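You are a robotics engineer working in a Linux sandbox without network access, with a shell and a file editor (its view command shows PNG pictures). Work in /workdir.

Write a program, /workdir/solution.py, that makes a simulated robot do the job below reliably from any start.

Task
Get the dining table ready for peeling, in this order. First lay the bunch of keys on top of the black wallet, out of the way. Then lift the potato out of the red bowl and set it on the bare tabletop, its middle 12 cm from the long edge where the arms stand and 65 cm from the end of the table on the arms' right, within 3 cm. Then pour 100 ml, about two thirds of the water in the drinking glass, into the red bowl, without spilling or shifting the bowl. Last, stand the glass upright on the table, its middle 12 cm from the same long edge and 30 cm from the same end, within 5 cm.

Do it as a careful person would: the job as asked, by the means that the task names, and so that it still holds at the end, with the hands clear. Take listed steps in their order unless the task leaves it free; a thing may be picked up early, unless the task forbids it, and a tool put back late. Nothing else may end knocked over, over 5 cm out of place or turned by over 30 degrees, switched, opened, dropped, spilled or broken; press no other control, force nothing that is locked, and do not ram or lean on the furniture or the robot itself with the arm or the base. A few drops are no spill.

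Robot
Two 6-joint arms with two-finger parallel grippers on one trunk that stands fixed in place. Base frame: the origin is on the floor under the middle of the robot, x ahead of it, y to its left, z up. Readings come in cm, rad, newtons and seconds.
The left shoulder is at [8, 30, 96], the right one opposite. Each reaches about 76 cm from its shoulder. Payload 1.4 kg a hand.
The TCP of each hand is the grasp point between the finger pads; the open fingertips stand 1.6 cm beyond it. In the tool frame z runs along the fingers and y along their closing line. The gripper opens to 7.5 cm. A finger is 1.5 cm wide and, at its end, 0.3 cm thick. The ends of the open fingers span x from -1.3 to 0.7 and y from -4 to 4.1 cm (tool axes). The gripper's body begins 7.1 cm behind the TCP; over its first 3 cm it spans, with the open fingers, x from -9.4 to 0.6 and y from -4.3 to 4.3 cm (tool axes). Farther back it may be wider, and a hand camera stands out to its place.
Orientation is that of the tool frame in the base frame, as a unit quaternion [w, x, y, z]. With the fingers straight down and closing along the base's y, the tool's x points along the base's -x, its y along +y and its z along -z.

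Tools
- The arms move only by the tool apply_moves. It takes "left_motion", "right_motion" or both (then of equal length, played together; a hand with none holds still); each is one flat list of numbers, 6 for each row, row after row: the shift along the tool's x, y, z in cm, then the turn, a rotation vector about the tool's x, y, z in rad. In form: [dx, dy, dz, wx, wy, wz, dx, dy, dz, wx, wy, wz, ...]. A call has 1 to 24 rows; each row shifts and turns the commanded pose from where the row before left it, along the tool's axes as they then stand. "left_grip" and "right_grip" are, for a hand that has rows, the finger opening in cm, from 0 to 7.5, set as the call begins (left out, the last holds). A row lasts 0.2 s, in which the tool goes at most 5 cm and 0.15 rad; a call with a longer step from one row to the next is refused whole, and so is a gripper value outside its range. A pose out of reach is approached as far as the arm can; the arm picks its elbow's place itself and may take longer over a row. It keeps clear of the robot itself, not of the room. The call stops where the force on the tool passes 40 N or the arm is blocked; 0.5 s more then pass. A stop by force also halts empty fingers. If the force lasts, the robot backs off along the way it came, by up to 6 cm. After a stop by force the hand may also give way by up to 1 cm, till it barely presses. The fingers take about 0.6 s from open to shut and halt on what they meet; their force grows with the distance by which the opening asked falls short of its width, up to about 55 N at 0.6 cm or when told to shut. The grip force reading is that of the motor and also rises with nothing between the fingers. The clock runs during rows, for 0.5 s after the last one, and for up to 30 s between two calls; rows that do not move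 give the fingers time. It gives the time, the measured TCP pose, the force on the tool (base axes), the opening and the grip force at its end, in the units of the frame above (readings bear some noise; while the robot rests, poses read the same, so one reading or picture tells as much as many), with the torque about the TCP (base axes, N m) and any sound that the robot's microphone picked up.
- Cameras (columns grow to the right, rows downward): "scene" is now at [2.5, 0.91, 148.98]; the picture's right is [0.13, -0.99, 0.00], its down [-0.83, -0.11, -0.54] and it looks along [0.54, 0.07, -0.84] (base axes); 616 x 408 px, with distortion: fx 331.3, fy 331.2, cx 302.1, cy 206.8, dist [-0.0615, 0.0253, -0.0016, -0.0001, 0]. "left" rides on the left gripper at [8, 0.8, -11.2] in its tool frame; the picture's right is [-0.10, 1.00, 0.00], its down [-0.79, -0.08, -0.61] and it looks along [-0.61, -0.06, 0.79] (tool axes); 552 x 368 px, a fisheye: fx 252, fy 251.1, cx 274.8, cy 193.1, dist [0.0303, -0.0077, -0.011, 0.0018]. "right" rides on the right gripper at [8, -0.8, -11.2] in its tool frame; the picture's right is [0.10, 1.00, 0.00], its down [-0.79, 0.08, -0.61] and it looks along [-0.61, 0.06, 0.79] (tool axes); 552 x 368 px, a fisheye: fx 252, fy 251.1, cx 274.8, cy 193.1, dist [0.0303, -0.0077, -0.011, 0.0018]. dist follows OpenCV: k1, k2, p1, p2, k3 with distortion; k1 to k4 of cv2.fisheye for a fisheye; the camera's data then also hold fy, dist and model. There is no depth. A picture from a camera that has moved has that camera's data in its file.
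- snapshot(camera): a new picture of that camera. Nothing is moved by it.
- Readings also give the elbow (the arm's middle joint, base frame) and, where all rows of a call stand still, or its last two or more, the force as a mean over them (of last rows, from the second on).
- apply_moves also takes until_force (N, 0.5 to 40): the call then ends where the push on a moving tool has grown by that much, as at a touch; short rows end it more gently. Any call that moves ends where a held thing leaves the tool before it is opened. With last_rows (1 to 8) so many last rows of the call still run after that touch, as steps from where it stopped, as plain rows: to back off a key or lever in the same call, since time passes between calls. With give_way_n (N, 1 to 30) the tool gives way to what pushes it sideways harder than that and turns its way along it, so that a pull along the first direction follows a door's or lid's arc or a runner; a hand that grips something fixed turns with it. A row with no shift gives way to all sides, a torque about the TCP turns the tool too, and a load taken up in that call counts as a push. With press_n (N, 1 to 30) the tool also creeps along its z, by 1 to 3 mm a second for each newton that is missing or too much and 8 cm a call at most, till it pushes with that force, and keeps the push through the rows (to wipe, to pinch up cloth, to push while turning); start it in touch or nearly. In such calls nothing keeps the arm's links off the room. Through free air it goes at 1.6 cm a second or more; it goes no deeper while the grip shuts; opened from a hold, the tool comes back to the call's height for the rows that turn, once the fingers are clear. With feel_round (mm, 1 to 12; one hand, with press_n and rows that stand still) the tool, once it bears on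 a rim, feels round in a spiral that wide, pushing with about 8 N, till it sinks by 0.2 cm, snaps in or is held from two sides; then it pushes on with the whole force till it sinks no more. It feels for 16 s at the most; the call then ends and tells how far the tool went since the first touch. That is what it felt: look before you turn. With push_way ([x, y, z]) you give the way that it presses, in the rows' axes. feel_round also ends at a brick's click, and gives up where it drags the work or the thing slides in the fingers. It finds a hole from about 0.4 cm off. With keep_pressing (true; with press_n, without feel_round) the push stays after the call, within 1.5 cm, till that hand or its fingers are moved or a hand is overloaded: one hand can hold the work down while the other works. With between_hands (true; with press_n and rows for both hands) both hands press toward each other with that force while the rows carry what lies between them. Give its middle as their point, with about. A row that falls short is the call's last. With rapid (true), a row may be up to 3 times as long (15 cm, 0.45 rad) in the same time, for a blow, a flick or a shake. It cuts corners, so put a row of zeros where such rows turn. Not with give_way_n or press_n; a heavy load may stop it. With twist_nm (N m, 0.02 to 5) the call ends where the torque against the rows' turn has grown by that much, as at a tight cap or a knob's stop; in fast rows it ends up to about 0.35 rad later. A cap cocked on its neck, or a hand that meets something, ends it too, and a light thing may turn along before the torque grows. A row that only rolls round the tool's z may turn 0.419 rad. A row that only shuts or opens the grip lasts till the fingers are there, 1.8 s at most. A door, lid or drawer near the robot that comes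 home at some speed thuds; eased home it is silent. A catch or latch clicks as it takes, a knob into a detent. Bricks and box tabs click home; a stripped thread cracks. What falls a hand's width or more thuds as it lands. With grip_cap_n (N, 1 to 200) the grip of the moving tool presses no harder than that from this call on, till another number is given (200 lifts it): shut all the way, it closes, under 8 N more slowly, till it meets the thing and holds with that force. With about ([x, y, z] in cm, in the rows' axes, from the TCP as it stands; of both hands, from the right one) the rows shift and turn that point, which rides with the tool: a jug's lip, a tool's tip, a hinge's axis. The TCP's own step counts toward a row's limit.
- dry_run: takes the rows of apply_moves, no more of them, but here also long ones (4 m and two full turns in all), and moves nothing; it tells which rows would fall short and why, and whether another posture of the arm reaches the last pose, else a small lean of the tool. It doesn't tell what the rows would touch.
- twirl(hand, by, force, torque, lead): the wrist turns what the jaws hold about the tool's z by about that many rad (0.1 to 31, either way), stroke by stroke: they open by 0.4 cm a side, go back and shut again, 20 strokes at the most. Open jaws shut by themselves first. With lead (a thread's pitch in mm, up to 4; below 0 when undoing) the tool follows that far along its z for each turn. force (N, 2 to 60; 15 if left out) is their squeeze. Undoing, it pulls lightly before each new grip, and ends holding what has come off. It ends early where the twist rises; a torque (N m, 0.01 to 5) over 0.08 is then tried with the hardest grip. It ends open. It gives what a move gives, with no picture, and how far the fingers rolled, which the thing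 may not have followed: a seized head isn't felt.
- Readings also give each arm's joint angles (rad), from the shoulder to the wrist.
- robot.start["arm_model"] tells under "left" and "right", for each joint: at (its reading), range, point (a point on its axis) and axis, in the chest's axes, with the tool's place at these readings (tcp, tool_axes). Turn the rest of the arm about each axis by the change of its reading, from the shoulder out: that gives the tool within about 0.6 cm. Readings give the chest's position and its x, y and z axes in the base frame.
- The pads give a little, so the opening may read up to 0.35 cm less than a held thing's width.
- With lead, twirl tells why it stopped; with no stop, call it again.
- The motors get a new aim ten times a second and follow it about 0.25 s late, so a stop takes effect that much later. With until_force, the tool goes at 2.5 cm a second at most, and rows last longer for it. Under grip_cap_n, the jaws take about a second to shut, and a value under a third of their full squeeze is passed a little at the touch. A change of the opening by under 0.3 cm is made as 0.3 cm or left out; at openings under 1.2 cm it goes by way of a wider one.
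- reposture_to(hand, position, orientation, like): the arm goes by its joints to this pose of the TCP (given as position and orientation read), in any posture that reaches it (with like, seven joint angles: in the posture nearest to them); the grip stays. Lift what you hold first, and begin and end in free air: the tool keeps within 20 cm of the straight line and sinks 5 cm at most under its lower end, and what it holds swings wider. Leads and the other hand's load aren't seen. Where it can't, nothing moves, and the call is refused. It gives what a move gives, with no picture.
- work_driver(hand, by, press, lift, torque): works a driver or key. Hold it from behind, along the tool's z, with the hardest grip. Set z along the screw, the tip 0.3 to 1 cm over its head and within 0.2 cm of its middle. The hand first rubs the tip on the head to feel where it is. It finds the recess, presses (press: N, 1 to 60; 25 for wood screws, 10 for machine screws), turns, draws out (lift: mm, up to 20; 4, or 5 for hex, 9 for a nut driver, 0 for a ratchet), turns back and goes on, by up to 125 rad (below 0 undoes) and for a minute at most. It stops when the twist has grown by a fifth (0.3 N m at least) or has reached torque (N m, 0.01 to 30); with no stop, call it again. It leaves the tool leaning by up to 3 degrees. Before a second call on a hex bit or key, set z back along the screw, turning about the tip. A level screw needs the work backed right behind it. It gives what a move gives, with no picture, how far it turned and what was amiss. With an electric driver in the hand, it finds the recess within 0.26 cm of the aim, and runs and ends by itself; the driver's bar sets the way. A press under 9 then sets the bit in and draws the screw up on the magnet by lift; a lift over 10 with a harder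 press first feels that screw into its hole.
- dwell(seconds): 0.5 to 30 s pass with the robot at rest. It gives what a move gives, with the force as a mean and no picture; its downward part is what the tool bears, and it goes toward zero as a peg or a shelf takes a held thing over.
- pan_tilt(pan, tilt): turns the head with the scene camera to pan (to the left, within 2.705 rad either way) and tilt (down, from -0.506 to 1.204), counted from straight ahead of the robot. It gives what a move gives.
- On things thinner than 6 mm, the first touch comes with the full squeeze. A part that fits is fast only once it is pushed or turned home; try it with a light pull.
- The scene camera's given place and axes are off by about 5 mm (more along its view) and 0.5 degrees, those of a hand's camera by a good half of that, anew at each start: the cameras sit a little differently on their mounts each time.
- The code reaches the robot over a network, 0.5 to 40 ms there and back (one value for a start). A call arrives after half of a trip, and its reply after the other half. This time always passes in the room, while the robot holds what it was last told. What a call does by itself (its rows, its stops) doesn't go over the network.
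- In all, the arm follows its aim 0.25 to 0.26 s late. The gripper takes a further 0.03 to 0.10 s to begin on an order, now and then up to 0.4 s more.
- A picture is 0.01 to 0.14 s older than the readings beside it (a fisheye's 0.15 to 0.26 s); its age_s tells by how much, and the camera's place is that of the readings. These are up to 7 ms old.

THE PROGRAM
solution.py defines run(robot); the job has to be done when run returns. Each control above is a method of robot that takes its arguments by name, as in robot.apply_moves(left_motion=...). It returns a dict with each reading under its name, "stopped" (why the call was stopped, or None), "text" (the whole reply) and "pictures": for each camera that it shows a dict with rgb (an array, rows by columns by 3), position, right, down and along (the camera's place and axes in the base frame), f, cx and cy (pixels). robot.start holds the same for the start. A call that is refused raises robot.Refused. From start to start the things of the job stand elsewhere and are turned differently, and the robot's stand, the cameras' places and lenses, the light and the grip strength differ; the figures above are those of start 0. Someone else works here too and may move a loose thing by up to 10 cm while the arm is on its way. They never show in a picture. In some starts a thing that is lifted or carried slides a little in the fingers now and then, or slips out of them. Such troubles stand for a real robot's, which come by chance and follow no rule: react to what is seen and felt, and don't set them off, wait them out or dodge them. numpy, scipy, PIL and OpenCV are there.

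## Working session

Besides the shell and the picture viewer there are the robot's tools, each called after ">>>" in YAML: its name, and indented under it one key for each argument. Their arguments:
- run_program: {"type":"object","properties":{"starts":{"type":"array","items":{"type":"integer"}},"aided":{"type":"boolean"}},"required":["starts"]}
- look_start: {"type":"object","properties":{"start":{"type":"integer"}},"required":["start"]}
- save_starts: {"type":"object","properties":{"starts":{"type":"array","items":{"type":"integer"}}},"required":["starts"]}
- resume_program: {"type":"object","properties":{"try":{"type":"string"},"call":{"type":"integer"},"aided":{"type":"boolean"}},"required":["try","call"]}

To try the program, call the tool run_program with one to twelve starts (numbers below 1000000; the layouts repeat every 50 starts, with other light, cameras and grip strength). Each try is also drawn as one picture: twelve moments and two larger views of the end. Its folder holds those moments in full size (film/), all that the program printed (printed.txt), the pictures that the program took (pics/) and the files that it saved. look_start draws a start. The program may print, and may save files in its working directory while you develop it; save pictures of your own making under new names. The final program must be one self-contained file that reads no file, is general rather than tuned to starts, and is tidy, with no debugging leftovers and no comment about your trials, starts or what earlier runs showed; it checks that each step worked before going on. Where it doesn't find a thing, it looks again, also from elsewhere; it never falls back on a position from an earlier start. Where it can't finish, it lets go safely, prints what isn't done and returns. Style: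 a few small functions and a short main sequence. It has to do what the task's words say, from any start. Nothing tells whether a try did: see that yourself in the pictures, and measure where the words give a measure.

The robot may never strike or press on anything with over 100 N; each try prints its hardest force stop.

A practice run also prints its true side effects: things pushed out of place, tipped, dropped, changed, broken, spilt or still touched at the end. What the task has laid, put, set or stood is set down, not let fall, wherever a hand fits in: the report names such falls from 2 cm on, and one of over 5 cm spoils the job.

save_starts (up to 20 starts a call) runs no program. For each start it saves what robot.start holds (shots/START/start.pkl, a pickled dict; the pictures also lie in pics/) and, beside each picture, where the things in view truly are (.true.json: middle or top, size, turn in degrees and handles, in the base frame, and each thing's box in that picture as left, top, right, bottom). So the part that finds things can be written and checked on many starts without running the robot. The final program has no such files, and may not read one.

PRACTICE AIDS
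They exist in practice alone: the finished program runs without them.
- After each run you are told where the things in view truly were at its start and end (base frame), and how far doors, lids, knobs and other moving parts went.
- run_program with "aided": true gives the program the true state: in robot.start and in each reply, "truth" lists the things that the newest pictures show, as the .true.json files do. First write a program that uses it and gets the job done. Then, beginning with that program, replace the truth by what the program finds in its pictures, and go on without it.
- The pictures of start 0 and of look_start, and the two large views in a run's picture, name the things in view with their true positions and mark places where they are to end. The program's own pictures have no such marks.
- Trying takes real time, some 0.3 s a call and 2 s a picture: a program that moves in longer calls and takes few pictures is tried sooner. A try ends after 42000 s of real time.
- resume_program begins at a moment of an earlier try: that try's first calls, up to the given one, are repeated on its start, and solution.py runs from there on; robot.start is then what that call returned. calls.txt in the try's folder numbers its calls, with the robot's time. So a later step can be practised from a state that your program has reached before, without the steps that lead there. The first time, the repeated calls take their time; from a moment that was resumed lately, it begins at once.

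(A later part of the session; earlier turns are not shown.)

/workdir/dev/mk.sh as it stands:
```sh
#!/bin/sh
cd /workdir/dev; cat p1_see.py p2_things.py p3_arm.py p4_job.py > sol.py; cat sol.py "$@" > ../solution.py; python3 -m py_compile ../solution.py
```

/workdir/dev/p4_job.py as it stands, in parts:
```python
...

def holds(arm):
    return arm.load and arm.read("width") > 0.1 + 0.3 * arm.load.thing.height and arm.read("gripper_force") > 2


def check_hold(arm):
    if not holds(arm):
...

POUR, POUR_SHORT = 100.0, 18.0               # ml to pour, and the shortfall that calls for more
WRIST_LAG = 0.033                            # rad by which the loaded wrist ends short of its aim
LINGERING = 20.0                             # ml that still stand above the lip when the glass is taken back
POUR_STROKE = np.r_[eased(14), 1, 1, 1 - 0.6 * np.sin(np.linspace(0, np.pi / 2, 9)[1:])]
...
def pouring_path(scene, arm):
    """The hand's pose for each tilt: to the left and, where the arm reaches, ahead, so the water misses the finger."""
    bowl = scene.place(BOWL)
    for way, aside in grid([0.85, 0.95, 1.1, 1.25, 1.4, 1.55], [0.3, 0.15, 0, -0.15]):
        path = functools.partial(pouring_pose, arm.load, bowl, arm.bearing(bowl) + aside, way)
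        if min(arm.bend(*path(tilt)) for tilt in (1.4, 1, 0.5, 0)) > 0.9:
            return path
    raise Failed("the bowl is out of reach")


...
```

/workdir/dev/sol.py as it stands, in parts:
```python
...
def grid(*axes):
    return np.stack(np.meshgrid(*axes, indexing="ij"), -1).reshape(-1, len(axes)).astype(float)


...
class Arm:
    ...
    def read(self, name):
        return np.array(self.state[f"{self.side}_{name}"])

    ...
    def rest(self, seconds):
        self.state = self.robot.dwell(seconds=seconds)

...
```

View /tmp/m.png

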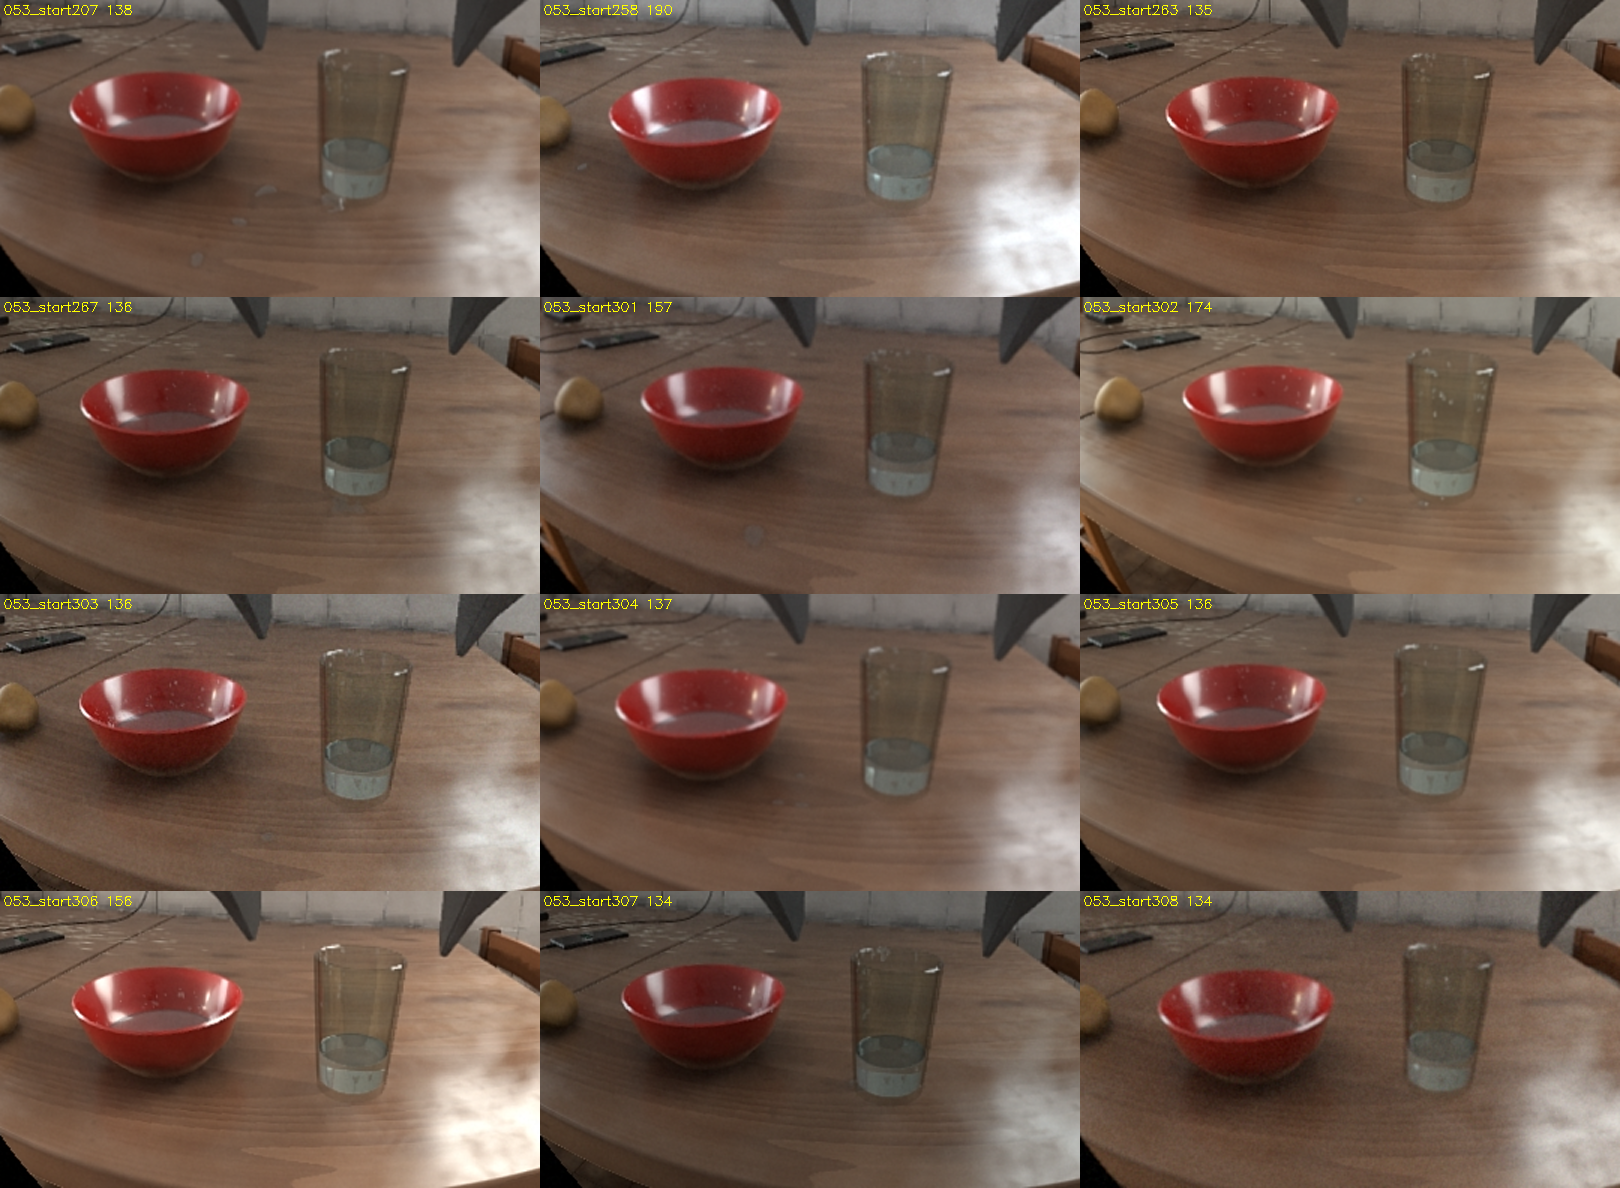

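```bash
cd /workdir/dev; python3 - <<'E'
def sub(f,a,b):
    s=open(f).read(); assert s.count(a)==1,(f,a); open(f,'w').write(s.replace(a,b))
sub('p4_job.py','''def holds(arm):
    return''','''def holds(arm):
    """Whether the load is between the fingers. Fingers that press on nothing are still closing, and are read again."""
    if arm.load and arm.read("gripper_force") < 2:
        arm.rest(0.5)
    return''')
sub('p4_job.py','''    for way, aside in grid([0.85, 0.95, 1.1, 1.25, 1.4, 1.55], [0.3, 0.15, 0, -0.15]):
''','''    for least_bend, way, aside in grid([1.1, 0.8], [0.85, 0.95, 1.1, 1.3, 1.5], [0.3, 0.45, 0.15, 0]):
''')
sub('p4_job.py','''for tilt in (1.4, 1, 0.5, 0)) > 0.9:''','''for tilt in (1.4, 1, 0.5, 0)) > least_bend:''')
sub('p4_job.py','POUR, POUR_SHORT = 100.0, 18.0','POUR, POUR_SHORT = 100.0, 15.0')
sub('p4_job.py','LINGERING = 20.0','LINGERING = 22.5')
E
./mk.sh dbg.py; awk 'length>120{print FILENAME": "FNR}' p?_*.py
```

```text
(no output)
```

>>> run_program:
  starts: [258,207,300,312,318,309,310,311,313,314,350,362]
  aided: true

```text
start 258: the program ran to its end; ended at 231 s after 141 calls; force stops 0; side effects: none; picture: runs/054_start258/film.png
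truly, at the start (base frame, cm): bunch of keys middle [55.9, -3.7, 79.3], turned 180.0 degrees; wallet middle [57.2, 33.2, 79.9], turned 122.0 degrees; potato middle [66.0, -23.0, 81.7], turned 180.0 degrees; dining table top [92.0, 0.0, 79.0], turned -180.0 degrees; bowl middle [66.0, -23.0, 82.0], turned -180.0 degrees
truly, at the end (base frame, cm): bunch of keys middle [57.6, 33.4, 81.1], turned -156.0 degrees; wallet middle [57.2, 33.2, 79.9], turned 122.0 degrees; potato middle [63.8, -5.4, 81.2], turned -159.0 degrees; dining table top [92.0, 0.0, 79.0], turned -180.0 degrees; glass middle [64.3, -40.6, 84.5], turned 179.0 degrees; bowl middle [66.0, -23.0, 82.0], turned 180.0 degrees
16 table [ 0.14 -0.35  0.24] 0.38
19   head potato q 0.87 [ 1.19 -0.68  0.    1.73] at [ 67.19 -23.68]
29   hand keys q 0.82 [0.1  0.06 0.48 1.05] at [56.   -3.64]
35 took keys left tcp-truth [ 0.75 -0.02  1.29] then [ 0.18 -0.12  0.07] w 4.3 pitch 41 delta 198
40   hand wallet q 0.62 [ 0.    0.25 -0.02  2.07] at [57.2  33.45]
47 set down at [58.05 33.59 82.46]
52   head potato q 0.88 [ 1.17 -0.7  -0.    2.72] at [ 67.17 -23.7 ]
62   hand bowl q 0.81 [-0.09  0.02 -0.05 -0.11] at [ 65.91 -22.98]
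67 took potato right tcp-truth [0.24 0.15 0.54] then [-0.21 -0.02 -0.26] w 5.59 pitch 43 delta 177
77 set down at [63.26 -5.31 81.48]
87   hand glass q 0.62 [ 0.04 -0.17 -0.22  2.17] at [ 58.64 -40.57]
87   level 7.36 q 0.76 ml 151.6
90   hand glass q 0.59 [ 0.    0.09 -0.21  6.18] at [ 58.6  -40.31]
95 took glass right tcp-truth [ 0.1  -0.02 -0.18] then [0.06 0.16 0.04] w 6.26 pitch 27 delta 188
101   held slide [-0.12 -0.06 -0.21] tilt 0.7 2 err [-0.15  0.12  0.06]
104   head bowl q 0.89 [ 0.18 -0.47  0.07  8.77] at [ 66.18 -23.47]
110   held slide [-0.28 -0.05 -0.08] tilt 0.8 3 err [-0.23  0.25 -0.03]
110   head bowl q 0.90 [  0.24  -0.43   0.07 -15.55] at [ 66.24 -23.43]
110 path [0.56 0.85] elbow 1.10 foot [ 4.85 -0.    2.29]
114   held slide [-0.28 -0.12 -0.09] tilt 0.8 3 err [-0.27  0.24 -0.02]
122   held slide [-0.17 -0.09 -0.14] tilt 1.1 2 err [-0.27  0.35  0.02]
131 set down at [ 63.29 -40.36  84.36]
136   hand glass q 0.64 [-0.05 -0.14 -0.32 -2.05] at [ 64.25 -40.74]
136   level 3.69 q 0.75 ml 61.7
141   head bowl q 0.87 [-0.04 -0.42  0.06  5.9 ] at [ 65.96 -23.42]
The table is ready.
calls 141 cpu 29

start 207: the program ran to its end; ended at 222 s after 136 calls; force stops 0; side effects: none; picture: runs/054_start207/film.png
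truly, at the start (base frame, cm): bunch of keys middle [51.8, 5.6, 79.3], turned -17.0 degrees; wallet middle [53.4, 24.4, 79.9], turned 139.0 degrees; potato middle [61.0, -18.0, 81.7], turned 180.0 degrees; dining table top [87.0, 5.0, 79.0], turned -180.0 degrees; glass middle [60.4, -51.1, 84.5], turned 86.0 degrees; bowl middle [61.0, -18.0, 82.0], turned -180.0 degrees; charging plug middle [79.8, 25.4, 79.4], turned -108.0 degrees
truly, at the end (base frame, cm): bunch of keys middle [54.4, 24.2, 81.1], turned 18.0 degrees; wallet middle [53.5, 24.4, 79.9], turned 139.0 degrees; potato middle [58.8, -0.1, 81.2], turned -149.0 degrees; dining table top [87.0, 5.0, 79.0], turned -180.0 degrees; glass middle [59.7, -35.1, 84.5], turned 107.0 degrees; bowl middle [61.0, -18.0, 82.0], turned -180.0 degrees
16 table [ 0.48  0.1  -0.12] 0.38
19   head potato q 0.88 [ 1.35  0.04  0.02 -0.43] at [ 62.35 -17.96]
29   hand keys q 0.61 [ 0.37 -0.2   0.51  0.21] at [52.17  5.4 ]
35 took keys left tcp-truth [-1.25  0.54  1.29] then [ 0.27 -0.19  0.01] w 4.29 pitch 42 delta 19
40   hand wallet q 0.71 [ 0.47  0.19 -0.19  0.28] at [53.87 24.59]
47 set down at [52.43 24.41 82.4 ]
53   head potato q 0.88 [ 1.33  0.09  0.01 -1.65] at [ 62.33 -17.91]
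63   hand bowl q 0.85 [0.   0.16 0.07 1.18] at [ 61.   -17.84]
67 took potato right tcp-truth [0.24 0.07 0.61] then [ 0.1  -0.03 -0.12] w 5.59 pitch 44 delta 181
77 set down at [58.77  0.27 81.69]
87   hand glass q 0.63 [  0.26  -0.16  -0.09 -77.99] at [ 60.66 -51.26]
87   level 7.32 q 0.80 ml 150.7
90   hand glass q 0.68 [  0.01  -0.19  -0.1  -78.75] at [ 60.41 -51.29]
95 took glass right tcp-truth [ 0.01 -0.13 -0.14] then [ 0.02 -0.06 -0.04] w 5.83 pitch 27 delta 107
100   held slide [-0.27  0.01 -0.05] tilt 1.5 3 err [-0.05 -0.02  0.04]
103   head bowl q 0.91 [ 0.49 -0.16  0.04  0.76] at [ 61.49 -18.16]
109   held slide [-0.25 -0.01  0.08] tilt 1.3 1 err [-0.06  0.18 -0.09]
109   head bowl q 0.91 [ 0.49 -0.15  0.04 -4.47] at [ 61.49 -18.15]
109 path [0.66 0.85] elbow 1.21 foot [ 4.77 -0.    2.37]
112   held slide [-0.25  0.02  0.02] tilt 1.2 1 err [-0.11  0.14 -0.04]
120   held slide [ 0.15 -0.06  0.51] tilt 0.7 3 err [ 0.11  0.16 -0.25]
128 set down at [ 58.35 -34.83  83.82]
131   hand glass q 0.66 [-0.21 -0.08 -0.16 76.05] at [ 59.49 -35.18]
131   level 3.62 q 0.75 ml 59.9
136   head bowl q 0.88 [0.35 0.05 0.1  4.9 ] at [ 61.35 -17.95]
The table is ready.
calls 136 cpu 34

start 300: the program ran to its end; ended at 229 s after 140 calls; force stops 0; side effects: none; picture: runs/054_start300/film.png
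truly, at the start (base frame, cm): bunch of keys middle [55.2, 14.4, 79.3], turned 88.0 degrees; wallet middle [69.0, 33.9, 79.9], turned -4.0 degrees; potato middle [66.0, -13.0, 81.7], turned 180.0 degrees; dining table top [92.0, 10.0, 79.0], turned -180.0 degrees; glass middle [68.0, -39.2, 84.5], turned -62.0 degrees; bowl middle [66.0, -13.0, 82.0], turned -180.0 degrees
truly, at the end (base frame, cm): bunch of keys middle [70.0, 34.3, 81.1], turned 115.0 degrees; wallet middle [69.0, 33.9, 79.9], turned -4.0 degrees; potato middle [62.3, 5.5, 81.2], turned -146.0 degrees; dining table top [92.0, 10.0, 79.0], turned -180.0 degrees; glass middle [63.0, -29.8, 84.5], turned -58.0 degrees; bowl middle [66.0, -13.0, 82.0], turned 180.0 degrees
16 table [-0.8   0.53  0.51] 0.36
29   hand keys q 0.81 [-0.13  0.    0.53  3.91] at [55.07 14.4 ]
35 took keys left tcp-truth [-0.32 -0.93  1.15] then [ 0.33 -0.17  0.03] w 4.37 pitch 41 delta 110
40   hand wallet q 0.67 [ 0.02  0.02 -0.04 -1.84] at [69.02 33.92]
47 set down at [69.62 32.98 82.28]
63   hand bowl q 0.85 [ 0.05  0.02 -0.15  1.58] at [ 66.05 -12.98]
67 took potato right tcp-truth [0.36 0.11 0.45] then [-0.09 -0.05 -0.08] w 5.59 pitch 44 delta 182
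77 set down at [62.27  5.58 81.58]
83   head potato q 0.84 [-1.    0.67  0.01 -3.81] at [61.3   6.17]
87   hand glass q 0.68 [ 0.01  0.07 -0.27 65.75] at [ 68.01 -39.13]
87   level 7.32 q 0.76 ml 150.5
92   hand glass q 0.65 [ 0.02  0.15 -0.28 53.7 ] at [ 68.02 -39.05]
98 took glass right tcp-truth [-0.07  0.11 -0.2 ] then [0.02 0.12 0.  ] w 6.19 pitch 27 delta 306
103   held slide [-0.43 -0.18 -0.09] tilt 1.3 2 err [-0.24  0.16  0.1 ]
106   head bowl q 0.92 [-0.72 -0.01  0.04 -7.91] at [ 65.28 -13.01]
112   held slide [-0.4  -0.12 -0.07] tilt 1.3 2 err [-0.25  0.27 -0.06]
112   head bowl q 0.92 [-0.72 -0.01  0.04 -5.06] at [ 65.28 -13.01]
112 path [0.58 0.95] elbow 1.14 foot [ 4.68 -0.    2.48]
115   held slide [-0.39 -0.15  0.03] tilt 1.3 2 err [-0.3   0.23 -0.04]
123   held slide [ 0.23 -0.08 -0.16] tilt 1.0 1 err [ 0.2   0.4  -0.26]
132 set down at [ 62.12 -29.49  84.3 ]
135   hand glass q 0.63 [-0.16 -0.03 -0.18 64.87] at [ 62.84 -29.83]
135   level 2.74 q 0.43 ml 40.2
140   head bowl q 0.87 [-1.2   0.13  0.11 -7.33] at [ 64.8  -12.87]
140   head potato q 0.84 [-0.98  0.72  0.02 -4.2 ] at [61.32  6.22]
The table is ready.
calls 140 cpu 33

start 312: the program ran to its end; ended at 240 s after 140 calls; force stops 0; side effects: none; picture: runs/054_start312/film.png
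truly, at the start (base frame, cm): bunch of keys middle [58.8, 16.9, 79.3], turned -148.0 degrees; wallet middle [71.1, 28.3, 79.9], turned 84.0 degrees; potato middle [66.0, -18.0, 81.7], turned 180.0 degrees; dining table top [92.0, 5.0, 79.0], turned -180.0 degrees; glass middle [74.3, -34.9, 84.5], turned 173.0 degrees; bowl middle [66.0, -18.0, 82.0], turned -180.0 degrees
truly, at the end (base frame, cm): bunch of keys middle [72.1, 28.1, 81.1], turned -116.0 degrees; wallet middle [71.1, 28.3, 79.9], turned 84.0 degrees; potato middle [64.2, -0.2, 81.2], turned -148.0 degrees; dining table top [92.0, 5.0, 79.0], turned -180.0 degrees; glass middle [64.8, -35.2, 84.5], turned 173.0 degrees; bowl middle [65.9, -18.1, 82.0], turned 180.0 degrees
16 table [ 1.03  0.05 -0.07] 0.31
19   head bowl q 0.89 [ 1.25 -0.28 -0.    2.92] at [ 67.25 -18.28]
19   head potato q 0.83 [ 1.89 -0.25  0.01 -3.84] at [ 67.89 -18.25]
19   head wallet q 0.73 [ 1.05 -0.43  0.   -0.57] at [72.15 27.87]
29   hand keys q 0.75 [-0.01  0.26  0.45  1.08] at [58.79 17.16]
35 took keys left tcp-truth [0.75 1.   1.31] then [ 0.11 -0.04  0.01] w 4.4 pitch 41 delta 248
40   hand wallet q 0.70 [ 0.3  -0.26  0.09 -0.65] at [71.4  28.04]
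47 set down at [71.78 29.11 82.41]
53   head bowl q 0.89 [ 1.25 -0.27  0.    3.19] at [ 67.25 -18.27]
53   head potato q 0.83 [ 1.89 -0.21  0.01 -4.79] at [ 67.89 -18.21]
53   head wallet q 0.73 [ 1.07 -0.42 -0.   -0.48] at [72.17 27.88]
63   hand bowl q 0.85 [ 0.1   0.27  0.01 -8.72] at [ 66.1  -17.73]
68 took potato right tcp-truth [0.63 0.21 0.67] then [-0.22 -0.05 -0.46] w 5.56 pitch 43 delta 185
78 set down at [64.11  0.07 81.43]
84   head bowl q 0.89 [ 1.24 -0.23  0.02 -2.09] at [ 67.14 -18.33]
84   head wallet q 0.72 [ 1.06 -0.44 -0.   -0.72] at [72.16 27.86]
89   hand glass q 0.67 [ 0.21  0.06  0.11 11.64] at [ 74.51 -34.84]
89   level 7.30 q 0.75 ml 150.1
92   hand glass q 0.65 [-0.13 -0.07  0.02  3.86] at [ 74.17 -34.97]
98 took glass right tcp-truth [0.14 0.09 0.62] then [ 0.   -0.1   0.04] w 6.36 pitch 24 delta 177
104   held slide [0.65 0.09 0.03] tilt 0.3 2 err [ 0.27 -0.05  0.08]
107   head bowl q 0.89 [ 1.23 -0.23  0.03 -4.46] at [ 67.13 -18.33]
113   held slide [ 0.01 -0.04 -0.03] tilt 0.6 3 err [-0.01  0.07 -0.11]
113   head bowl q 0.90 [ 1.21 -0.27  0.01 -2.47] at [ 67.11 -18.37]
113 path [0.49 1.1 ] elbow 1.21 foot [5.46 0.09 2.81]
116   held slide [ 0.04 -0.03 -0.02] tilt 0.3 3 err [ 0.14  0.17 -0.14]
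124   held slide [ 0.08 -0.07 -0.04] tilt 0.6 2 err [ 0.1   0.33 -0.15]
132 set down at [ 63.64 -35.02  85.13]
135   hand glass q 0.66 [ 0.01  0.2  -0.07  5.02] at [ 64.81 -35.  ]
135   level 3.14 q 0.45 ml 49.1
140   head bowl q 0.86 [ 0.89 -0.15  0.08  0.79] at [ 66.79 -18.25]
140   head wallet q 0.73 [ 1.07 -0.43 -0.   -0.7 ] at [72.17 27.87]
The table is ready.
calls 140 cpu 34

start 318: the program ran to its end; ended at 224 s after 138 calls; force stops 0; side effects: none; picture: runs/054_start318/film.png
truly, at the start (base frame, cm): bunch of keys middle [63.4, 15.2, 79.3], turned -170.0 degrees; wallet middle [67.5, 31.2, 79.9], turned 35.0 degrees; potato middle [66.0, -23.0, 81.7], turned 180.0 degrees; dining table top [92.0, 0.0, 79.0], turned -180.0 degrees; glass middle [63.3, -55.1, 84.5], turned 155.0 degrees; bowl middle [66.0, -23.0, 82.0], turned -180.0 degrees
truly, at the end (base frame, cm): bunch of keys middle [68.3, 31.6, 81.1], turned -160.0 degrees; wallet middle [67.5, 31.2, 79.9], turned 35.0 degrees; potato middle [63.9, -4.9, 81.2], turned -158.0 degrees; dining table top [92.0, 0.0, 79.0], turned -180.0 degrees; glass middle [63.6, -40.1, 84.5], turned 169.0 degrees; bowl middle [66.0, -23.0, 82.0], turned -180.0 degrees
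16 table [ 0.2   0.37 -0.11] 0.35
29   hand keys q 0.87 [-0.07 -0.15  0.49  1.64] at [63.33 15.05]
35 took keys left tcp-truth [ 0.72 -0.05  1.26] then [0.18 0.01 0.07] w 4.28 pitch 41 delta 197
40   hand wallet q 0.71 [ 0.4   0.17 -0.09  1.56] at [67.9  31.37]
47 set down at [68.84 31.61 82.42]
63   hand bowl q 0.85 [ 0.    0.13  0.12 -3.28] at [ 66.   -22.87]
67 took potato right tcp-truth [0.14 0.11 0.64] then [-0.02  0.06 -0.19] w 5.58 pitch 43 delta 179
77 set down at [63.31 -4.58 81.64]
87   hand glass q 0.66 [ 0.51 -0.05 -0.13 29.48] at [ 63.81 -55.15]
87   level 7.33 q 0.79 ml 150.9
90   hand glass q 0.69 [ 0.45  0.02 -0.05 20.3 ] at [ 63.75 -55.08]
95 took glass right tcp-truth [ 0.4   0.06 -0.37] then [-0.01  0.01 -0.09] w 6.27 pitch 27 delta 178
101   held slide [ 0.12 -0.01 -0.05] tilt 0.8 1 err [0.66 0.23 0.08]
104   head bowl q 0.91 [0.24 0.26 0.06 6.44] at [ 66.24 -22.74]
110   held slide [ 0.07  0.05 -0.1 ] tilt 1.0 3 err [ 0.5   0.53 -0.17]
110   head bowl q 0.91 [ 0.23  0.25  0.06 -4.  ] at [ 66.23 -22.75]
110 path [0.57 0.85] elbow 1.10 foot [ 4.43 -0.    2.38]
113   held slide [ 0.02  0.02 -0.08] tilt 1.3 3 err [ 0.41  0.56 -0.12]
121   held slide [ 0.11  0.05 -0.01] tilt 0.9 2 err [ 0.4   0.48 -0.08]
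130 set down at [ 63.13 -39.6   84.03]
133   hand glass q 0.67 [ 0.19 -0.06 -0.23  9.29] at [ 63.79 -40.16]
133   level 3.49 q 0.74 ml 57.0
138   head bowl q 0.88 [ 0.09  0.39  0.11 -5.59] at [ 66.09 -22.61]
The table is ready.
calls 138 cpu 30

start 309: the program ran to its end; ended at 229 s after 140 calls; force stops 0; side effects: none; picture: runs/054_start309/film.png
truly, at the start (base frame, cm): bunch of keys middle [62.6, 18.4, 79.3], turned 169.0 degrees; wallet middle [56.4, 31.8, 79.9], turned 29.0 degrees; potato middle [61.0, -13.0, 81.7], turned 180.0 degrees; dining table top [87.0, 10.0, 79.0], turned -180.0 degrees; glass middle [72.3, -38.8, 84.5], turned -28.0 degrees; bowl middle [61.0, -13.0, 82.0], turned -180.0 degrees; charging plug middle [79.8, 30.4, 79.4], turned -108.0 degrees
truly, at the end (base frame, cm): bunch of keys middle [55.9, 32.3, 81.1], turned 166.0 degrees; wallet middle [56.4, 31.8, 79.9], turned 29.0 degrees; potato middle [59.2, 5.6, 81.2], turned -145.0 degrees; dining table top [87.0, 10.0, 79.0], turned -180.0 degrees; glass middle [59.6, -29.6, 84.5], turned -20.0 degrees; bowl middle [61.0, -13.0, 82.0], turned 180.0 degrees
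16 table [ 0.65  0.54 -0.23] 0.37
19   head potato q 0.84 [ 1.3   0.34  0.01 -3.05] at [ 62.3  -12.66]
29   hand keys q 0.87 [0.15 0.13 0.51 1.28] at [62.75 18.53]
35 took keys left tcp-truth [0.78 0.13 1.38] then [ 0.54 -0.02 -0.01] w 2.46 pitch 42 delta 188
40   hand wallet q 0.60 [-0.04 -0.21  0.12  1.66] at [56.36 31.59]
47 set down at [57.46 31.99 82.46]
52   head potato q 0.84 [ 1.39  0.29  0.01 -1.35] at [ 62.39 -12.71]
62   hand bowl q 0.80 [-0.12  0.05  0.05 11.1 ] at [ 60.88 -12.95]
67 took potato right tcp-truth [0.21 0.12 0.44] then [-0.1  -0.   -0.21] w 5.59 pitch 44 delta 181
77 set down at [58.84  5.67 81.43]
88   hand glass q 0.63 [ 0.19  0.29  0.07 32.9 ] at [ 72.49 -38.51]
88   level 7.36 q 0.67 ml 151.5
91   hand glass q 0.63 [-0.12  0.17 -0.   22.29] at [ 72.18 -38.63]
96 took glass right tcp-truth [-0.25 -0.06 -0.33] then [ 0.02  0.05 -0.11] w 5.78 pitch 27 delta 339
103   held slide [ 0.06 -0.02 -0.01] tilt 0.2 0 err [0.1  0.22 0.36]
106   head bowl q 0.89 [ 0.63  0.1   0.01 -2.16] at [ 61.63 -12.9 ]
112   held slide [0.09 0.01 0.11] tilt 1.0 1 err [-0.01  0.34  0.03]
112   head bowl q 0.89 [ 0.61  0.1   0.02 -0.43] at [ 61.61 -12.9 ]
112 path [0.6  0.85] elbow 1.22 foot [4.46 0.   2.39]
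115   held slide [ 0.1  -0.08  0.09] tilt 1.1 2 err [-0.06  0.34  0.05]
123   held slide [ 0.09 -0.    0.09] tilt 1.0 1 err [-0.08  0.32 -0.07]
132 set down at [ 58.57 -29.48  84.06]
135   hand glass q 0.60 [-0.26  0.17 -0.13 24.89] at [ 59.34 -29.43]
135   level 3.39 q 0.45 ml 54.7
140   head bowl q 0.85 [ 0.43  0.27  0.08 -4.57] at [ 61.43 -12.73]
The table is ready.
calls 140 cpu 32

start 310: the program ran to its end; ended at 233 s after 145 calls; force stops 0; side effects: none; picture: runs/054_start310/film.png
truly, at the start (base frame, cm): bunch of keys middle [48.9, 10.3, 79.3], turned 13.0 degrees; wallet middle [64.0, 34.7, 79.9], turned 125.0 degrees; potato middle [61.0, -13.0, 81.7], turned 180.0 degrees; dining table top [87.0, 10.0, 79.0], turned -180.0 degrees; glass middle [66.2, -30.0, 84.5], turned -116.0 degrees; bowl middle [61.0, -13.0, 82.0], turned -180.0 degrees; charging plug middle [79.8, 30.4, 79.4], turned -108.0 degrees
truly, at the end (base frame, cm): bunch of keys middle [64.6, 34.2, 81.1], turned 29.0 degrees; wallet middle [64.1, 34.8, 79.9], turned 124.0 degrees; potato middle [58.6, 5.4, 81.2], turned -143.0 degrees; dining table top [87.0, 10.0, 79.0], turned -180.0 degrees; glass middle [59.9, -29.7, 84.5], turned -112.0 degrees; bowl middle [61.0, -13.0, 82.0], turned 180.0 degrees
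16 table [ 0.66  0.47 -0.35] 0.40
19   head potato q 0.84 [1.64 0.44 0.01 0.01] at [ 62.64 -12.56]
29   hand keys q 0.82 [ 0.11 -0.36  0.52  1.38] at [49.01  9.94]
35 took keys left tcp-truth [-1.62 -0.68  1.45] then [ 0.3  -0.06 -0.11] w 4.32 pitch 41 delta 18
40   hand wallet q 0.74 [0.04 0.21 0.04 2.09] at [64.04 34.91]
48 set down at [62.7  34.29 82.44]
54   head potato q 0.84 [ 1.6   0.36  0.01 -2.67] at [ 62.6  -12.64]
54   head wallet q 0.73 [ 0.65  0.52 -0.    1.88] at [64.75 35.32]
64   hand bowl q 0.81 [ 0.27 -0.05 -0.09  3.18] at [ 61.27 -13.05]
68 took potato right tcp-truth [0.63 0.11 0.51] then [ 0.07 -0.07 -0.16] w 5.57 pitch 43 delta 182
78 set down at [59.02  5.69 81.55]
84   head wallet q 0.73 [ 0.7   0.51 -0.    1.82] at [64.8  35.31]
89   hand glass q 0.59 [  0.01   0.03   0.01 -63.32] at [ 66.21 -29.97]
89   level 7.22 q 0.64 ml 147.8
92   hand glass q 0.56 [ -0.03  -0.08  -0.11 -62.36] at [ 66.17 -30.08]
97 took glass right tcp-truth [ 0.22 -0.31  0.12] then [-0.01  0.02 -0.1 ] w 5.86 pitch 26 delta 244
103   held slide [-0.13 -0.01 -0.06] tilt 0.7 1 err [-0.05 -0.04  0.11]
106   head bowl q 0.90 [0.82 0.23 0.03 6.99] at [ 61.82 -12.77]
112   held slide [-0.11  0.03 -0.01] tilt 0.5 1 err [-0.01  0.1  -0.03]
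112   head bowl q 0.90 [0.78 0.21 0.02 2.28] at [ 61.78 -12.79]
112 path [0.6  0.85] elbow 1.14 foot [5.05 0.   2.24]
116   held slide [-0.12 -0.01 -0.05] tilt 0.8 1 err [ 0.01  0.25 -0.08]
127   held slide [0.02 0.02 0.09] tilt 0.3 4 err [ 0.14  0.22 -0.18]
135 set down at [ 58.9  -29.51  84.52]
140   hand glass q 0.58 [ -0.18   0.    -0.1  -69.51] at [ 59.72 -29.7 ]
140   level 3.20 q 0.47 ml 50.5
145   head bowl q 0.85 [0.52 0.39 0.1  1.06] at [ 61.52 -12.61]
The table is ready.
calls 145 cpu 32

start 311: the program ran to its end; ended at 228 s after 139 calls; force stops 0; side effects: none; picture: runs/054_start311/film.png
truly, at the start (base frame, cm): bunch of keys middle [63.2, 12.1, 79.3], turned 23.0 degrees; wallet middle [61.0, 36.4, 79.9], turned 109.0 degrees; potato middle [61.0, -13.0, 81.7], turned 180.0 degrees; dining table top [87.0, 10.0, 79.0], turned -180.0 degrees; glass middle [68.1, -40.5, 84.5], turned -55.0 degrees; bowl middle [61.0, -13.0, 82.0], turned -180.0 degrees; charging plug middle [79.8, 30.4, 79.4], turned -108.0 degrees
truly, at the end (base frame, cm): bunch of keys middle [61.7, 36.3, 81.1], turned 32.0 degrees; wallet middle [61.0, 36.4, 79.9], turned 109.0 degrees; potato middle [58.6, 5.2, 81.2], turned -143.0 degrees; dining table top [87.0, 10.0, 79.0], turned -180.0 degrees; glass middle [58.7, -30.4, 84.5], turned -50.0 degrees; bowl middle [61.0, -13.0, 82.0], turned 180.0 degrees
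16 table [ 0.19 -0.04 -0.41] 0.40
29   hand keys q 0.84 [ 0.06 -0.44  0.54  1.66] at [63.26 11.66]
35 took keys left tcp-truth [-1.58 -0.94  1.45] then [ 0.25  0.11 -0.08] w 4.31 pitch 41 delta 21
40   hand wallet q 0.72 [ 0.23 -0.01  0.04  0.65] at [61.23 36.39]
47 set down at [59.87 35.91 82.47]
52   head wallet q 0.72 [ 0.05 -0.18 -0.01 -0.12] at [61.05 36.22]
62   hand bowl q 0.86 [ 0.13  0.14 -0.09 -0.51] at [ 61.13 -12.86]
66 took potato right tcp-truth [0.38 0.08 0.59] then [ 0.04  0.07 -0.15] w 5.57 pitch 43 delta 183
76 set down at [58.44  5.11 81.64]
82   head wallet q 0.72 [ 0.07 -0.12  0.    0.37] at [61.07 36.28]
86   hand glass q 0.69 [ 0.12 -0.15 -0.11 55.46] at [ 68.22 -40.65]
86   level 7.31 q 0.81 ml 150.4
89   hand glass q 0.68 [ 0.11  0.23 -0.12 54.09] at [ 68.21 -40.27]
94 took glass right tcp-truth [ 0.26  0.21 -0.06] then [-0.01  0.02 -0.09] w 6.33 pitch 26 delta 314
100   held slide [-0.28  0.01 -0.1 ] tilt 0.8 1 err [-0.19  0.11  0.26]
103   head bowl q 0.91 [ 0.28 -0.43  0.03 -0.77] at [ 61.28 -13.43]
109   held slide [-0.26  0.   -0.05] tilt 0.6 3 err [-0.2   0.31 -0.06]
109   head bowl q 0.92 [ 0.25 -0.43  0.04  7.83] at [ 61.25 -13.43]
109 path [0.59 0.85] elbow 1.25 foot [4.84 0.   2.27]
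112   held slide [-0.3   0.02 -0.11] tilt 0.7 4 err [-0.13  0.3  -0.07]
122   held slide [-0.29 -0.01 -0.02] tilt 0.5 3 err [-0.19  0.25 -0.11]
131 set down at [ 58.33 -30.01  84.34]
134   hand glass q 0.64 [-0.1   0.05 -0.25 56.16] at [ 58.6  -30.35]
134   level 3.51 q 0.75 ml 57.5
139   head bowl q 0.87 [-0.06 -0.27  0.12  3.68] at [ 60.94 -13.27]
139   head wallet q 0.73 [ 0.09 -0.16 -0.   -0.26] at [61.09 36.24]
The table is ready.
calls 139 cpu 36

start 313: the program ran to its end; ended at 310 s after 195 calls; force stops 0; side effects: none; picture: runs/054_start313/film.png
truly, at the start (base frame, cm): bunch of keys middle [63.9, 13.4, 79.3], turned -101.0 degrees; wallet middle [60.5, 28.3, 79.9], turned -76.0 degrees; potato middle [61.0, -18.0, 81.7], turned 180.0 degrees; dining table top [87.0, 5.0, 79.0], turned -180.0 degrees; glass middle [50.8, -46.6, 84.5], turned 167.0 degrees; bowl middle [61.0, -18.0, 82.0], turned -180.0 degrees; charging plug middle [79.8, 25.4, 79.4], turned -108.0 degrees
truly, at the end (base frame, cm): bunch of keys middle [61.0, 27.9, 81.1], turned -71.0 degrees; wallet middle [60.5, 28.3, 79.9], turned -76.0 degrees; potato middle [59.1, 0.7, 81.2], turned -149.0 degrees; dining table top [87.0, 5.0, 79.0], turned -180.0 degrees; glass middle [59.4, -34.2, 84.5], turned -177.0 degrees; bowl middle [61.0, -18.0, 82.0], turned 180.0 degrees
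t q 0.71 [-0.17 -0.29  0.11  1.19] at [60.33 28.01]
47 set down at [59.36 28.98 82.4 ]
53   head potato q 0.89 [ 1.63  0.59  0.01 -0.73] at [ 62.63 -17.41]
63   hand bowl q 0.84 [ 0.06 -0.   -0.02  1.46] at [ 61.06 -18.  ]
67 took potato right tcp-truth [0.19 0.13 0.65] then [ 0.08 -0.08  0.07] w 5.59 pitch 43 delta 181
78 set down at [58.91  0.92 81.92]
84   head potato q 0.85 [ 0.6   1.06  0.01 -2.95] at [59.7   1.76]
88   hand glass q 0.57 [ 0.25 -0.21 -0.26 10.66] at [ 51.05 -46.81]
88   level 7.41 q 0.75 ml 152.8
91   hand glass q 0.60 [-0.17 -0.21 -0.11  9.07] at [ 50.63 -46.81]
96 took glass right tcp-truth [-0.14 -0.14 -0.07] then [ 0.11 -0.07 -0.02] w 6.29 pitch 27 delta 188
101   held slide [-0.42 -0.07  0.08] tilt 0.9 0 err [-0.42  0.13  0.04]
104   head bowl q 0.93 [0.81 0.53 0.02 2.14] at [ 61.81 -17.47]
110   held slide [ 0.11 -0.02 -0.2 ] tilt 0.8 1 err [ 0.13  0.36 -0.24]
110   head bowl q 0.93 [0.74 0.49 0.03 0.13] at [ 61.74 -17.51]
110 path [0.52 0.85] elbow 1.12 foot [ 4.91 -0.    2.29]
113   held slide [ 0.1  -0.06 -0.19] tilt 1.3 1 err [ 0.18  0.31 -0.21]
122   held slide [ 0.46  0.11 -0.18] tilt 0.2 8 err [ 0.03  0.36 -0.22]
131 set down at [ 58.39 -34.28  84.59]
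134   hand glass q 0.63 [-0.19  0.06 -0.24  3.53] at [ 60.21 -34.44]
134   level 4.55 q 0.74 ml 81.5
139   head bowl q 0.90 [0.63 0.65 0.08 0.43] at [ 61.63 -17.35]
139   head potato q 0.85 [ 0.57  1.07  0.01 -2.58] at [59.67  1.77]
143   hand glass q 0.64 [-0.18  0.15 -0.24 -3.98] at [ 60.22 -34.35]
143   level 4.56 q 0.75 ml 81.9
146   hand glass q 0.62 [-0.26 -0.05 -0.22 -0.44] at [ 60.14 -34.55]
151 took glass right tcp-truth [-0.21 -0.16 -0.07] then [-0.    0.08 -0.09] w 6.27 pitch 27 delta 187
156   held slide [-0.53 -0.16 -0.07] tilt 0.7 1 err [-0.71  0.02  0.02]
159   head bowl q 0.90 [ 0.63  0.71  0.09 -3.54] at [ 61.63 -17.29]
165   held slide [ 0.73  0.13 -0.08] tilt 0.1 1 err [-0.02 -0.07 -0.22]
165   head bowl q 0.90 [ 0.64  0.71  0.09 -2.87] at [ 61.64 -17.29]
165 path [0.52 0.85] elbow 1.13 foot [ 4.85 -0.02  2.6 ]
168   held slide [ 0.05  0.08 -0.09] tilt 0.3 1 err [ 0.06  0.03 -0.24]
178   held slide [-0.03  0.05 -0.09] tilt 0.3 1 err [ 0.02  0.19 -0.21]
187 set down at [ 58.57 -34.19  84.5 ]
190   hand glass q 0.63 [-0.23 -0.26 -0.21 -4.54] at [ 59.17 -34.46]
190   level 3.32 q 0.56 ml 53.1
195   head bowl q 0.89 [0.57 0.78 0.09 2.51] at [ 61.57 -17.22]
195   head potato q 0.85 [ 0.58  1.07  0.02 -2.5 ] at [59.68  1.77]
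The table is ready.
calls 195 cpu 40

start 314: the program ran to its end; ended at 294 s after 189 calls; force stops 0; side effects: none; picture: runs/054_start314/film.png
truly, at the start (base frame, cm): bunch of keys middle [57.6, 0.2, 79.3], turned 108.0 degrees; wallet middle [61.3, 20.2, 79.9], turned 105.0 degrees; potato middle [61.0, -18.0, 81.7], turned 180.0 degrees; dining table top [87.0, 5.0, 79.0], turned -180.0 degrees; glass middle [64.2, -31.4, 84.5], turned -73.0 degrees; bowl middle [61.0, -18.0, 82.0], turned -180.0 degrees; charging plug middle [79.8, 25.4, 79.4], turned -108.0 degrees
truly, at the end (base frame, cm): bunch of keys middle [62.6, 20.4, 81.1], turned 104.0 degrees; wallet middle [61.3, 20.2, 79.9], turned 105.0 degrees; potato middle [58.9, 0.6, 81.2], turned -149.0 degrees; dining table top [87.0, 5.0, 79.0], turned -180.0 degrees; glass middle [59.3, -34.3, 84.5], turned -73.0 degrees; bowl middle [61.0, -18.0, 82.0], turned 180.0 degrees
16 table [0.36 0.7  0.45] 0.40
19   head potato q 0.89 [ 1.28  0.53  0.01 -0.72] at [ 62.28 -17.47]
29   hand keys q 0.82 [-0.02  0.07  0.53  2.88] at [57.58  0.27]
35 took keys left tcp-truth [-0.02 -0.97  1.35] then [ 0.16 -0.02  0.05] w 4.38 pitch 41 delta 110
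40   hand wallet q 0.63 [ 0.8   0.36 -0.2   4.42] at [62.1  20.56]
48 set down at [62.13 19.49 82.5 ]
54   head potato q 0.89 [ 1.27  0.55  0.01 -0.38] at [ 62.27 -17.45]
64   hand bowl q 0.85 [-0.13  0.24  0.08 -3.99] at [ 60.87 -17.76]
71 took potato right tcp-truth [0.25 0.44 0.66] then [-0.07  0.05 -0.28] w 5.56 pitch 43 delta 180
82 set down at [58.64  0.84 81.58]
92   hand glass q 0.58 [-0.31 -0.08  0.13 71.32] at [ 63.89 -31.48]
92   level 7.25 q 0.77 ml 148.8
95   hand glass q 0.62 [-0.3   0.04 -0.07 67.9 ] at [ 63.9  -31.36]
100 took glass right tcp-truth [-0.25  0.17 -0.2 ] then [ 0.05 -0.03 -0.03] w 6.3 pitch 27 delta 271
105   held slide [ 0.29 -0.13 -0.03] tilt 1.1 1 err [-0.05  0.14  0.11]
108   head bowl q 0.91 [0.14 0.53 0.05 8.42] at [ 61.14 -17.47]
114   held slide [ 0.34 -0.07  0.04] tilt 0.1 1 err [-0.05  0.19  0.08]
114   head bowl q 0.91 [0.14 0.53 0.05 0.33] at [ 61.14 -17.47]
114 path [0.52 0.85] elbow 1.31 foot [ 4.75 -0.    2.28]
119   held slide [ 0.37  0.04 -5.18] tilt 0.6 3 err [0.44 0.43 0.31]
128 set down at [ 57.35 -32.98  89.45]
Trouble: the glass has slid in the fingers
133   head bowl q 0.91 [ 0.14  0.52  0.05 -7.86] at [ 61.14 -17.48]
137   hand glass q 0.65 [-0.32  0.08 -0.04 67.19] at [ 57.28 -33.52]
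137   level 7.30 q 0.74 ml 150.1
140   hand glass q 0.64 [-0.4  -0.11 -0.11 79.31] at [ 57.2  -33.71]
145 took glass right tcp-truth [-0.3  -0.16 -0.2 ] then [ 0.02  0.14 -0.06] w 5.81 pitch 27 delta 292
150   held slide [ 0.12 -0.   -0.15] tilt 0.6 1 err [-0.06  0.02  0.12]
153   head bowl q 0.91 [ 0.14  0.53  0.05 -0.6 ] at [ 61.14 -17.47]
159   held slide [ 0.14  0.02 -0.18] tilt 0.6 1 err [-0.11 -0.12  0.02]
159   head bowl q 0.91 [0.14 0.53 0.05 6.06] at [ 61.14 -17.47]
159 path [0.52 0.85] elbow 1.32 foot [ 4.73 -0.    2.27]
162   held slide [ 0.15  0.02 -0.19] tilt 0.9 1 err [-0.03 -0.08  0.02]
171   held slide [ 0.17  0.03 -0.17] tilt 0.4 0 err [-0.03  0.13 -0.  ]
181 set down at [ 58.47 -34.29  84.24]
184   hand glass q 0.69 [-0.19 -0.27 -0.1  72.13] at [ 59.11 -34.57]
184   level 3.34 q 0.47 ml 53.6
189   head bowl q 0.87 [-0.09  0.7   0.07  2.08] at [ 60.91 -17.3 ]
The table is ready.
calls 189 cpu 40

start 350: the program ran to its end; ended at 231 s after 138 calls; force stops 0; side effects: none; picture: runs/054_start350/film.png
truly, at the start (base frame, cm): bunch of keys middle [55.2, 14.4, 79.3], turned 88.0 degrees; wallet middle [69.0, 33.9, 79.9], turned -4.0 degrees; potato middle [66.0, -13.0, 81.7], turned 180.0 degrees; dining table top [92.0, 10.0, 79.0], turned -180.0 degrees; glass middle [68.0, -39.2, 84.5], turned -62.0 degrees; bowl middle [66.0, -13.0, 82.0], turned -180.0 degrees
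truly, at the end (base frame, cm): bunch of keys middle [69.7, 34.6, 81.1], turned 105.0 degrees; wallet middle [69.0, 33.9, 79.9], turned -4.0 degrees; potato middle [63.8, 5.2, 81.2], turned -149.0 degrees; dining table top [92.0, 10.0, 79.0], turned -180.0 degrees; glass middle [64.1, -30.3, 84.5], turned -55.0 degrees; bowl middle [65.9, -13.1, 82.0], turned 179.0 degrees
16 table [ 0.58  0.14 -0.23] 0.42
19   head potato q 0.87 [ 1.66 -0.11  0.    0.63] at [ 67.66 -13.11]
29   hand keys q 0.80 [ 0.01 -0.38  0.54  4.7 ] at [55.21 14.02]
35 took keys left tcp-truth [-0.14 -1.29  1.37] then [ 0.37 -0.1   0.05] w 4.4 pitch 41 delta 106
40   hand wallet q 0.54 [ 0.43  0.24 -0.15 -4.47] at [69.43 34.14]
47 set down at [70.01 33.28 82.52]
53   head potato q 0.87 [ 1.65 -0.11  0.    0.66] at [ 67.65 -13.11]
63   hand bowl q 0.84 [ 0.13 -0.09  0.    0.82] at [ 66.13 -13.09]
68 took potato right tcp-truth [0.47 0.13 0.44] then [-0.27 -0.17 -0.3 ] w 5.58 pitch 43 delta 179
78 set down at [63.45  5.06 81.33]
88   hand glass q 0.70 [ 0.09 -0.24 -0.07 82.78] at [ 68.09 -39.44]
88   level 7.32 q 0.78 ml 150.5
91   hand glass q 0.67 [ 0.05 -0.07 -0.1  63.64] at [ 68.05 -39.27]
96 took glass right tcp-truth [ 0.07 -0.13 -0.13] then [0.02 0.1  0.  ] w 6.2 pitch 27 delta 307
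102   held slide [-0.2  -0.13 -0.  ] tilt 0.8 1 err [-0.01 -0.03  0.23]
105   head bowl q 0.91 [ 0.52 -0.19  0.04  0.61] at [ 66.42 -13.29]
111   held slide [-0.15 -0.04  0.02] tilt 0.7 2 err [-0.02  0.35  0.1 ]
111   head bowl q 0.91 [ 0.63 -0.2   0.05 10.91] at [ 66.53 -13.3 ]
111 path [0.72 0.95] elbow 1.15 foot [ 4.81 -0.    2.39]
114   held slide [-0.19 -0.1   0.05] tilt 0.7 2 err [-0.06  0.33  0.13]
122   held slide [-0.18 -0.11 -0.06] tilt 0.5 1 err [-0.05  0.25  0.05]
130 set down at [ 63.61 -29.85  84.37]
133   hand glass q 0.67 [ 0.01  0.13 -0.08 49.82] at [ 64.11 -30.17]
133   level 2.49 q 0.42 ml 34.8
138   head bowl q 0.86 [ 0.26 -0.01  0.15 -0.34] at [ 66.16 -13.11]
The table is ready.
calls 138 cpu 31

start 362: the program ran to its end; ended at 242 s after 143 calls; force stops 0; side effects: none; picture: runs/054_start362/film.png
truly, at the start (base frame, cm): bunch of keys middle [58.8, 16.9, 79.3], turned -148.0 degrees; wallet middle [71.1, 28.3, 79.9], turned 84.0 degrees; potato middle [66.0, -18.0, 81.7], turned 180.0 degrees; dining table top [92.0, 5.0, 79.0], turned -180.0 degrees; glass middle [74.3, -34.9, 84.5], turned 173.0 degrees; bowl middle [66.0, -18.0, 82.0], turned -180.0 degrees
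truly, at the end (base frame, cm): bunch of keys middle [71.8, 27.7, 81.1], turned -108.0 degrees; wallet middle [71.1, 28.3, 79.9], turned 84.0 degrees; potato middle [63.9, -0.1, 81.2], turned -156.0 degrees; dining table top [92.0, 5.0, 79.0], turned -180.0 degrees; glass middle [63.6, -35.2, 84.5], turned 172.0 degrees; bowl middle [65.9, -18.2, 82.0], turned 179.0 degrees
16 table [ 0.32 -0.02  0.31] 0.36
29   hand keys q 0.76 [-0.03 -0.11  0.45  1.17] at [58.77 16.79]
35 took keys left tcp-truth [0.8  0.65 1.4 ] then [ 0.02 -0.26 -0.18] w 4.48 pitch 41 delta 248
40   hand wallet q 0.70 [ 0.53 -0.18 -0.08 -0.97] at [71.63 28.12]
47 set down at [72.07 29.   82.32]
53   head potato q 0.84 [ 1.27 -0.21  0.01  2.93] at [ 67.27 -18.21]
53   head wallet q 0.73 [ 0.35 -0.15 -0.01 -0.92] at [71.45 28.15]
63   hand bowl q 0.80 [-0.09 -0.05  0.1  13.39] at [ 65.91 -18.05]
68 took potato right tcp-truth [ 0.31 -0.02  0.66] then [-0.14 -0.09 -0.42] w 5.59 pitch 43 delta 177
78 set down at [63.32 -0.02 81.46]
84   head wallet q 0.73 [ 0.35 -0.15 -0.   -0.82] at [71.45 28.15]
89   hand glass q 0.59 [ 0.23  0.07  0.09 10.57] at [ 74.53 -34.83]
89   level 7.24 q 0.74 ml 148.4
92   hand glass q 0.57 [-0.01  0.1  -0.13 11.56] at [ 74.29 -34.8 ]
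99 took glass right tcp-truth [-0.1   0.26  0.72] then [-0.07 -0.04 -0.09] w 6.36 pitch 24 delta 177
105   held slide [ 0.48 -0.   -0.15] tilt 0.4 1 err [ 0.38  0.21 -0.05]
108   head bowl q 0.88 [ 0.24 -0.17  0.07  5.25] at [ 66.14 -18.37]
114   held slide [ 0.03  0.07 -0.02] tilt 0.6 3 err [ 0.09  0.07 -0.24]
114   head bowl q 0.88 [ 0.23 -0.17  0.08  0.37] at [ 66.13 -18.37]
114 path [0.64 0.95] elbow 1.13 foot [ 5.47 -0.    3.15]
117   held slide [ 0.12  0.11 -0.04] tilt 0.5 2 err [ 0.19  0.09 -0.15]
125   held slide [ 0.13  0.09 -0.13] tilt 1.1 1 err [ 0.22  0.33 -0.24]
135 set down at [ 62.67 -34.98  85.28]
138   hand glass q 0.57 [-0.   -0.11 -0.25 10.95] at [ 63.6  -35.31]
138   level 3.12 q 0.50 ml 48.7
143   head bowl q 0.85 [0.09 0.09 0.1  0.66] at [ 65.99 -18.11]
143   head wallet q 0.73 [ 0.34 -0.14 -0.01 -1.12] at [71.44 28.16]
The table is ready.
calls 143 cpu 34
```

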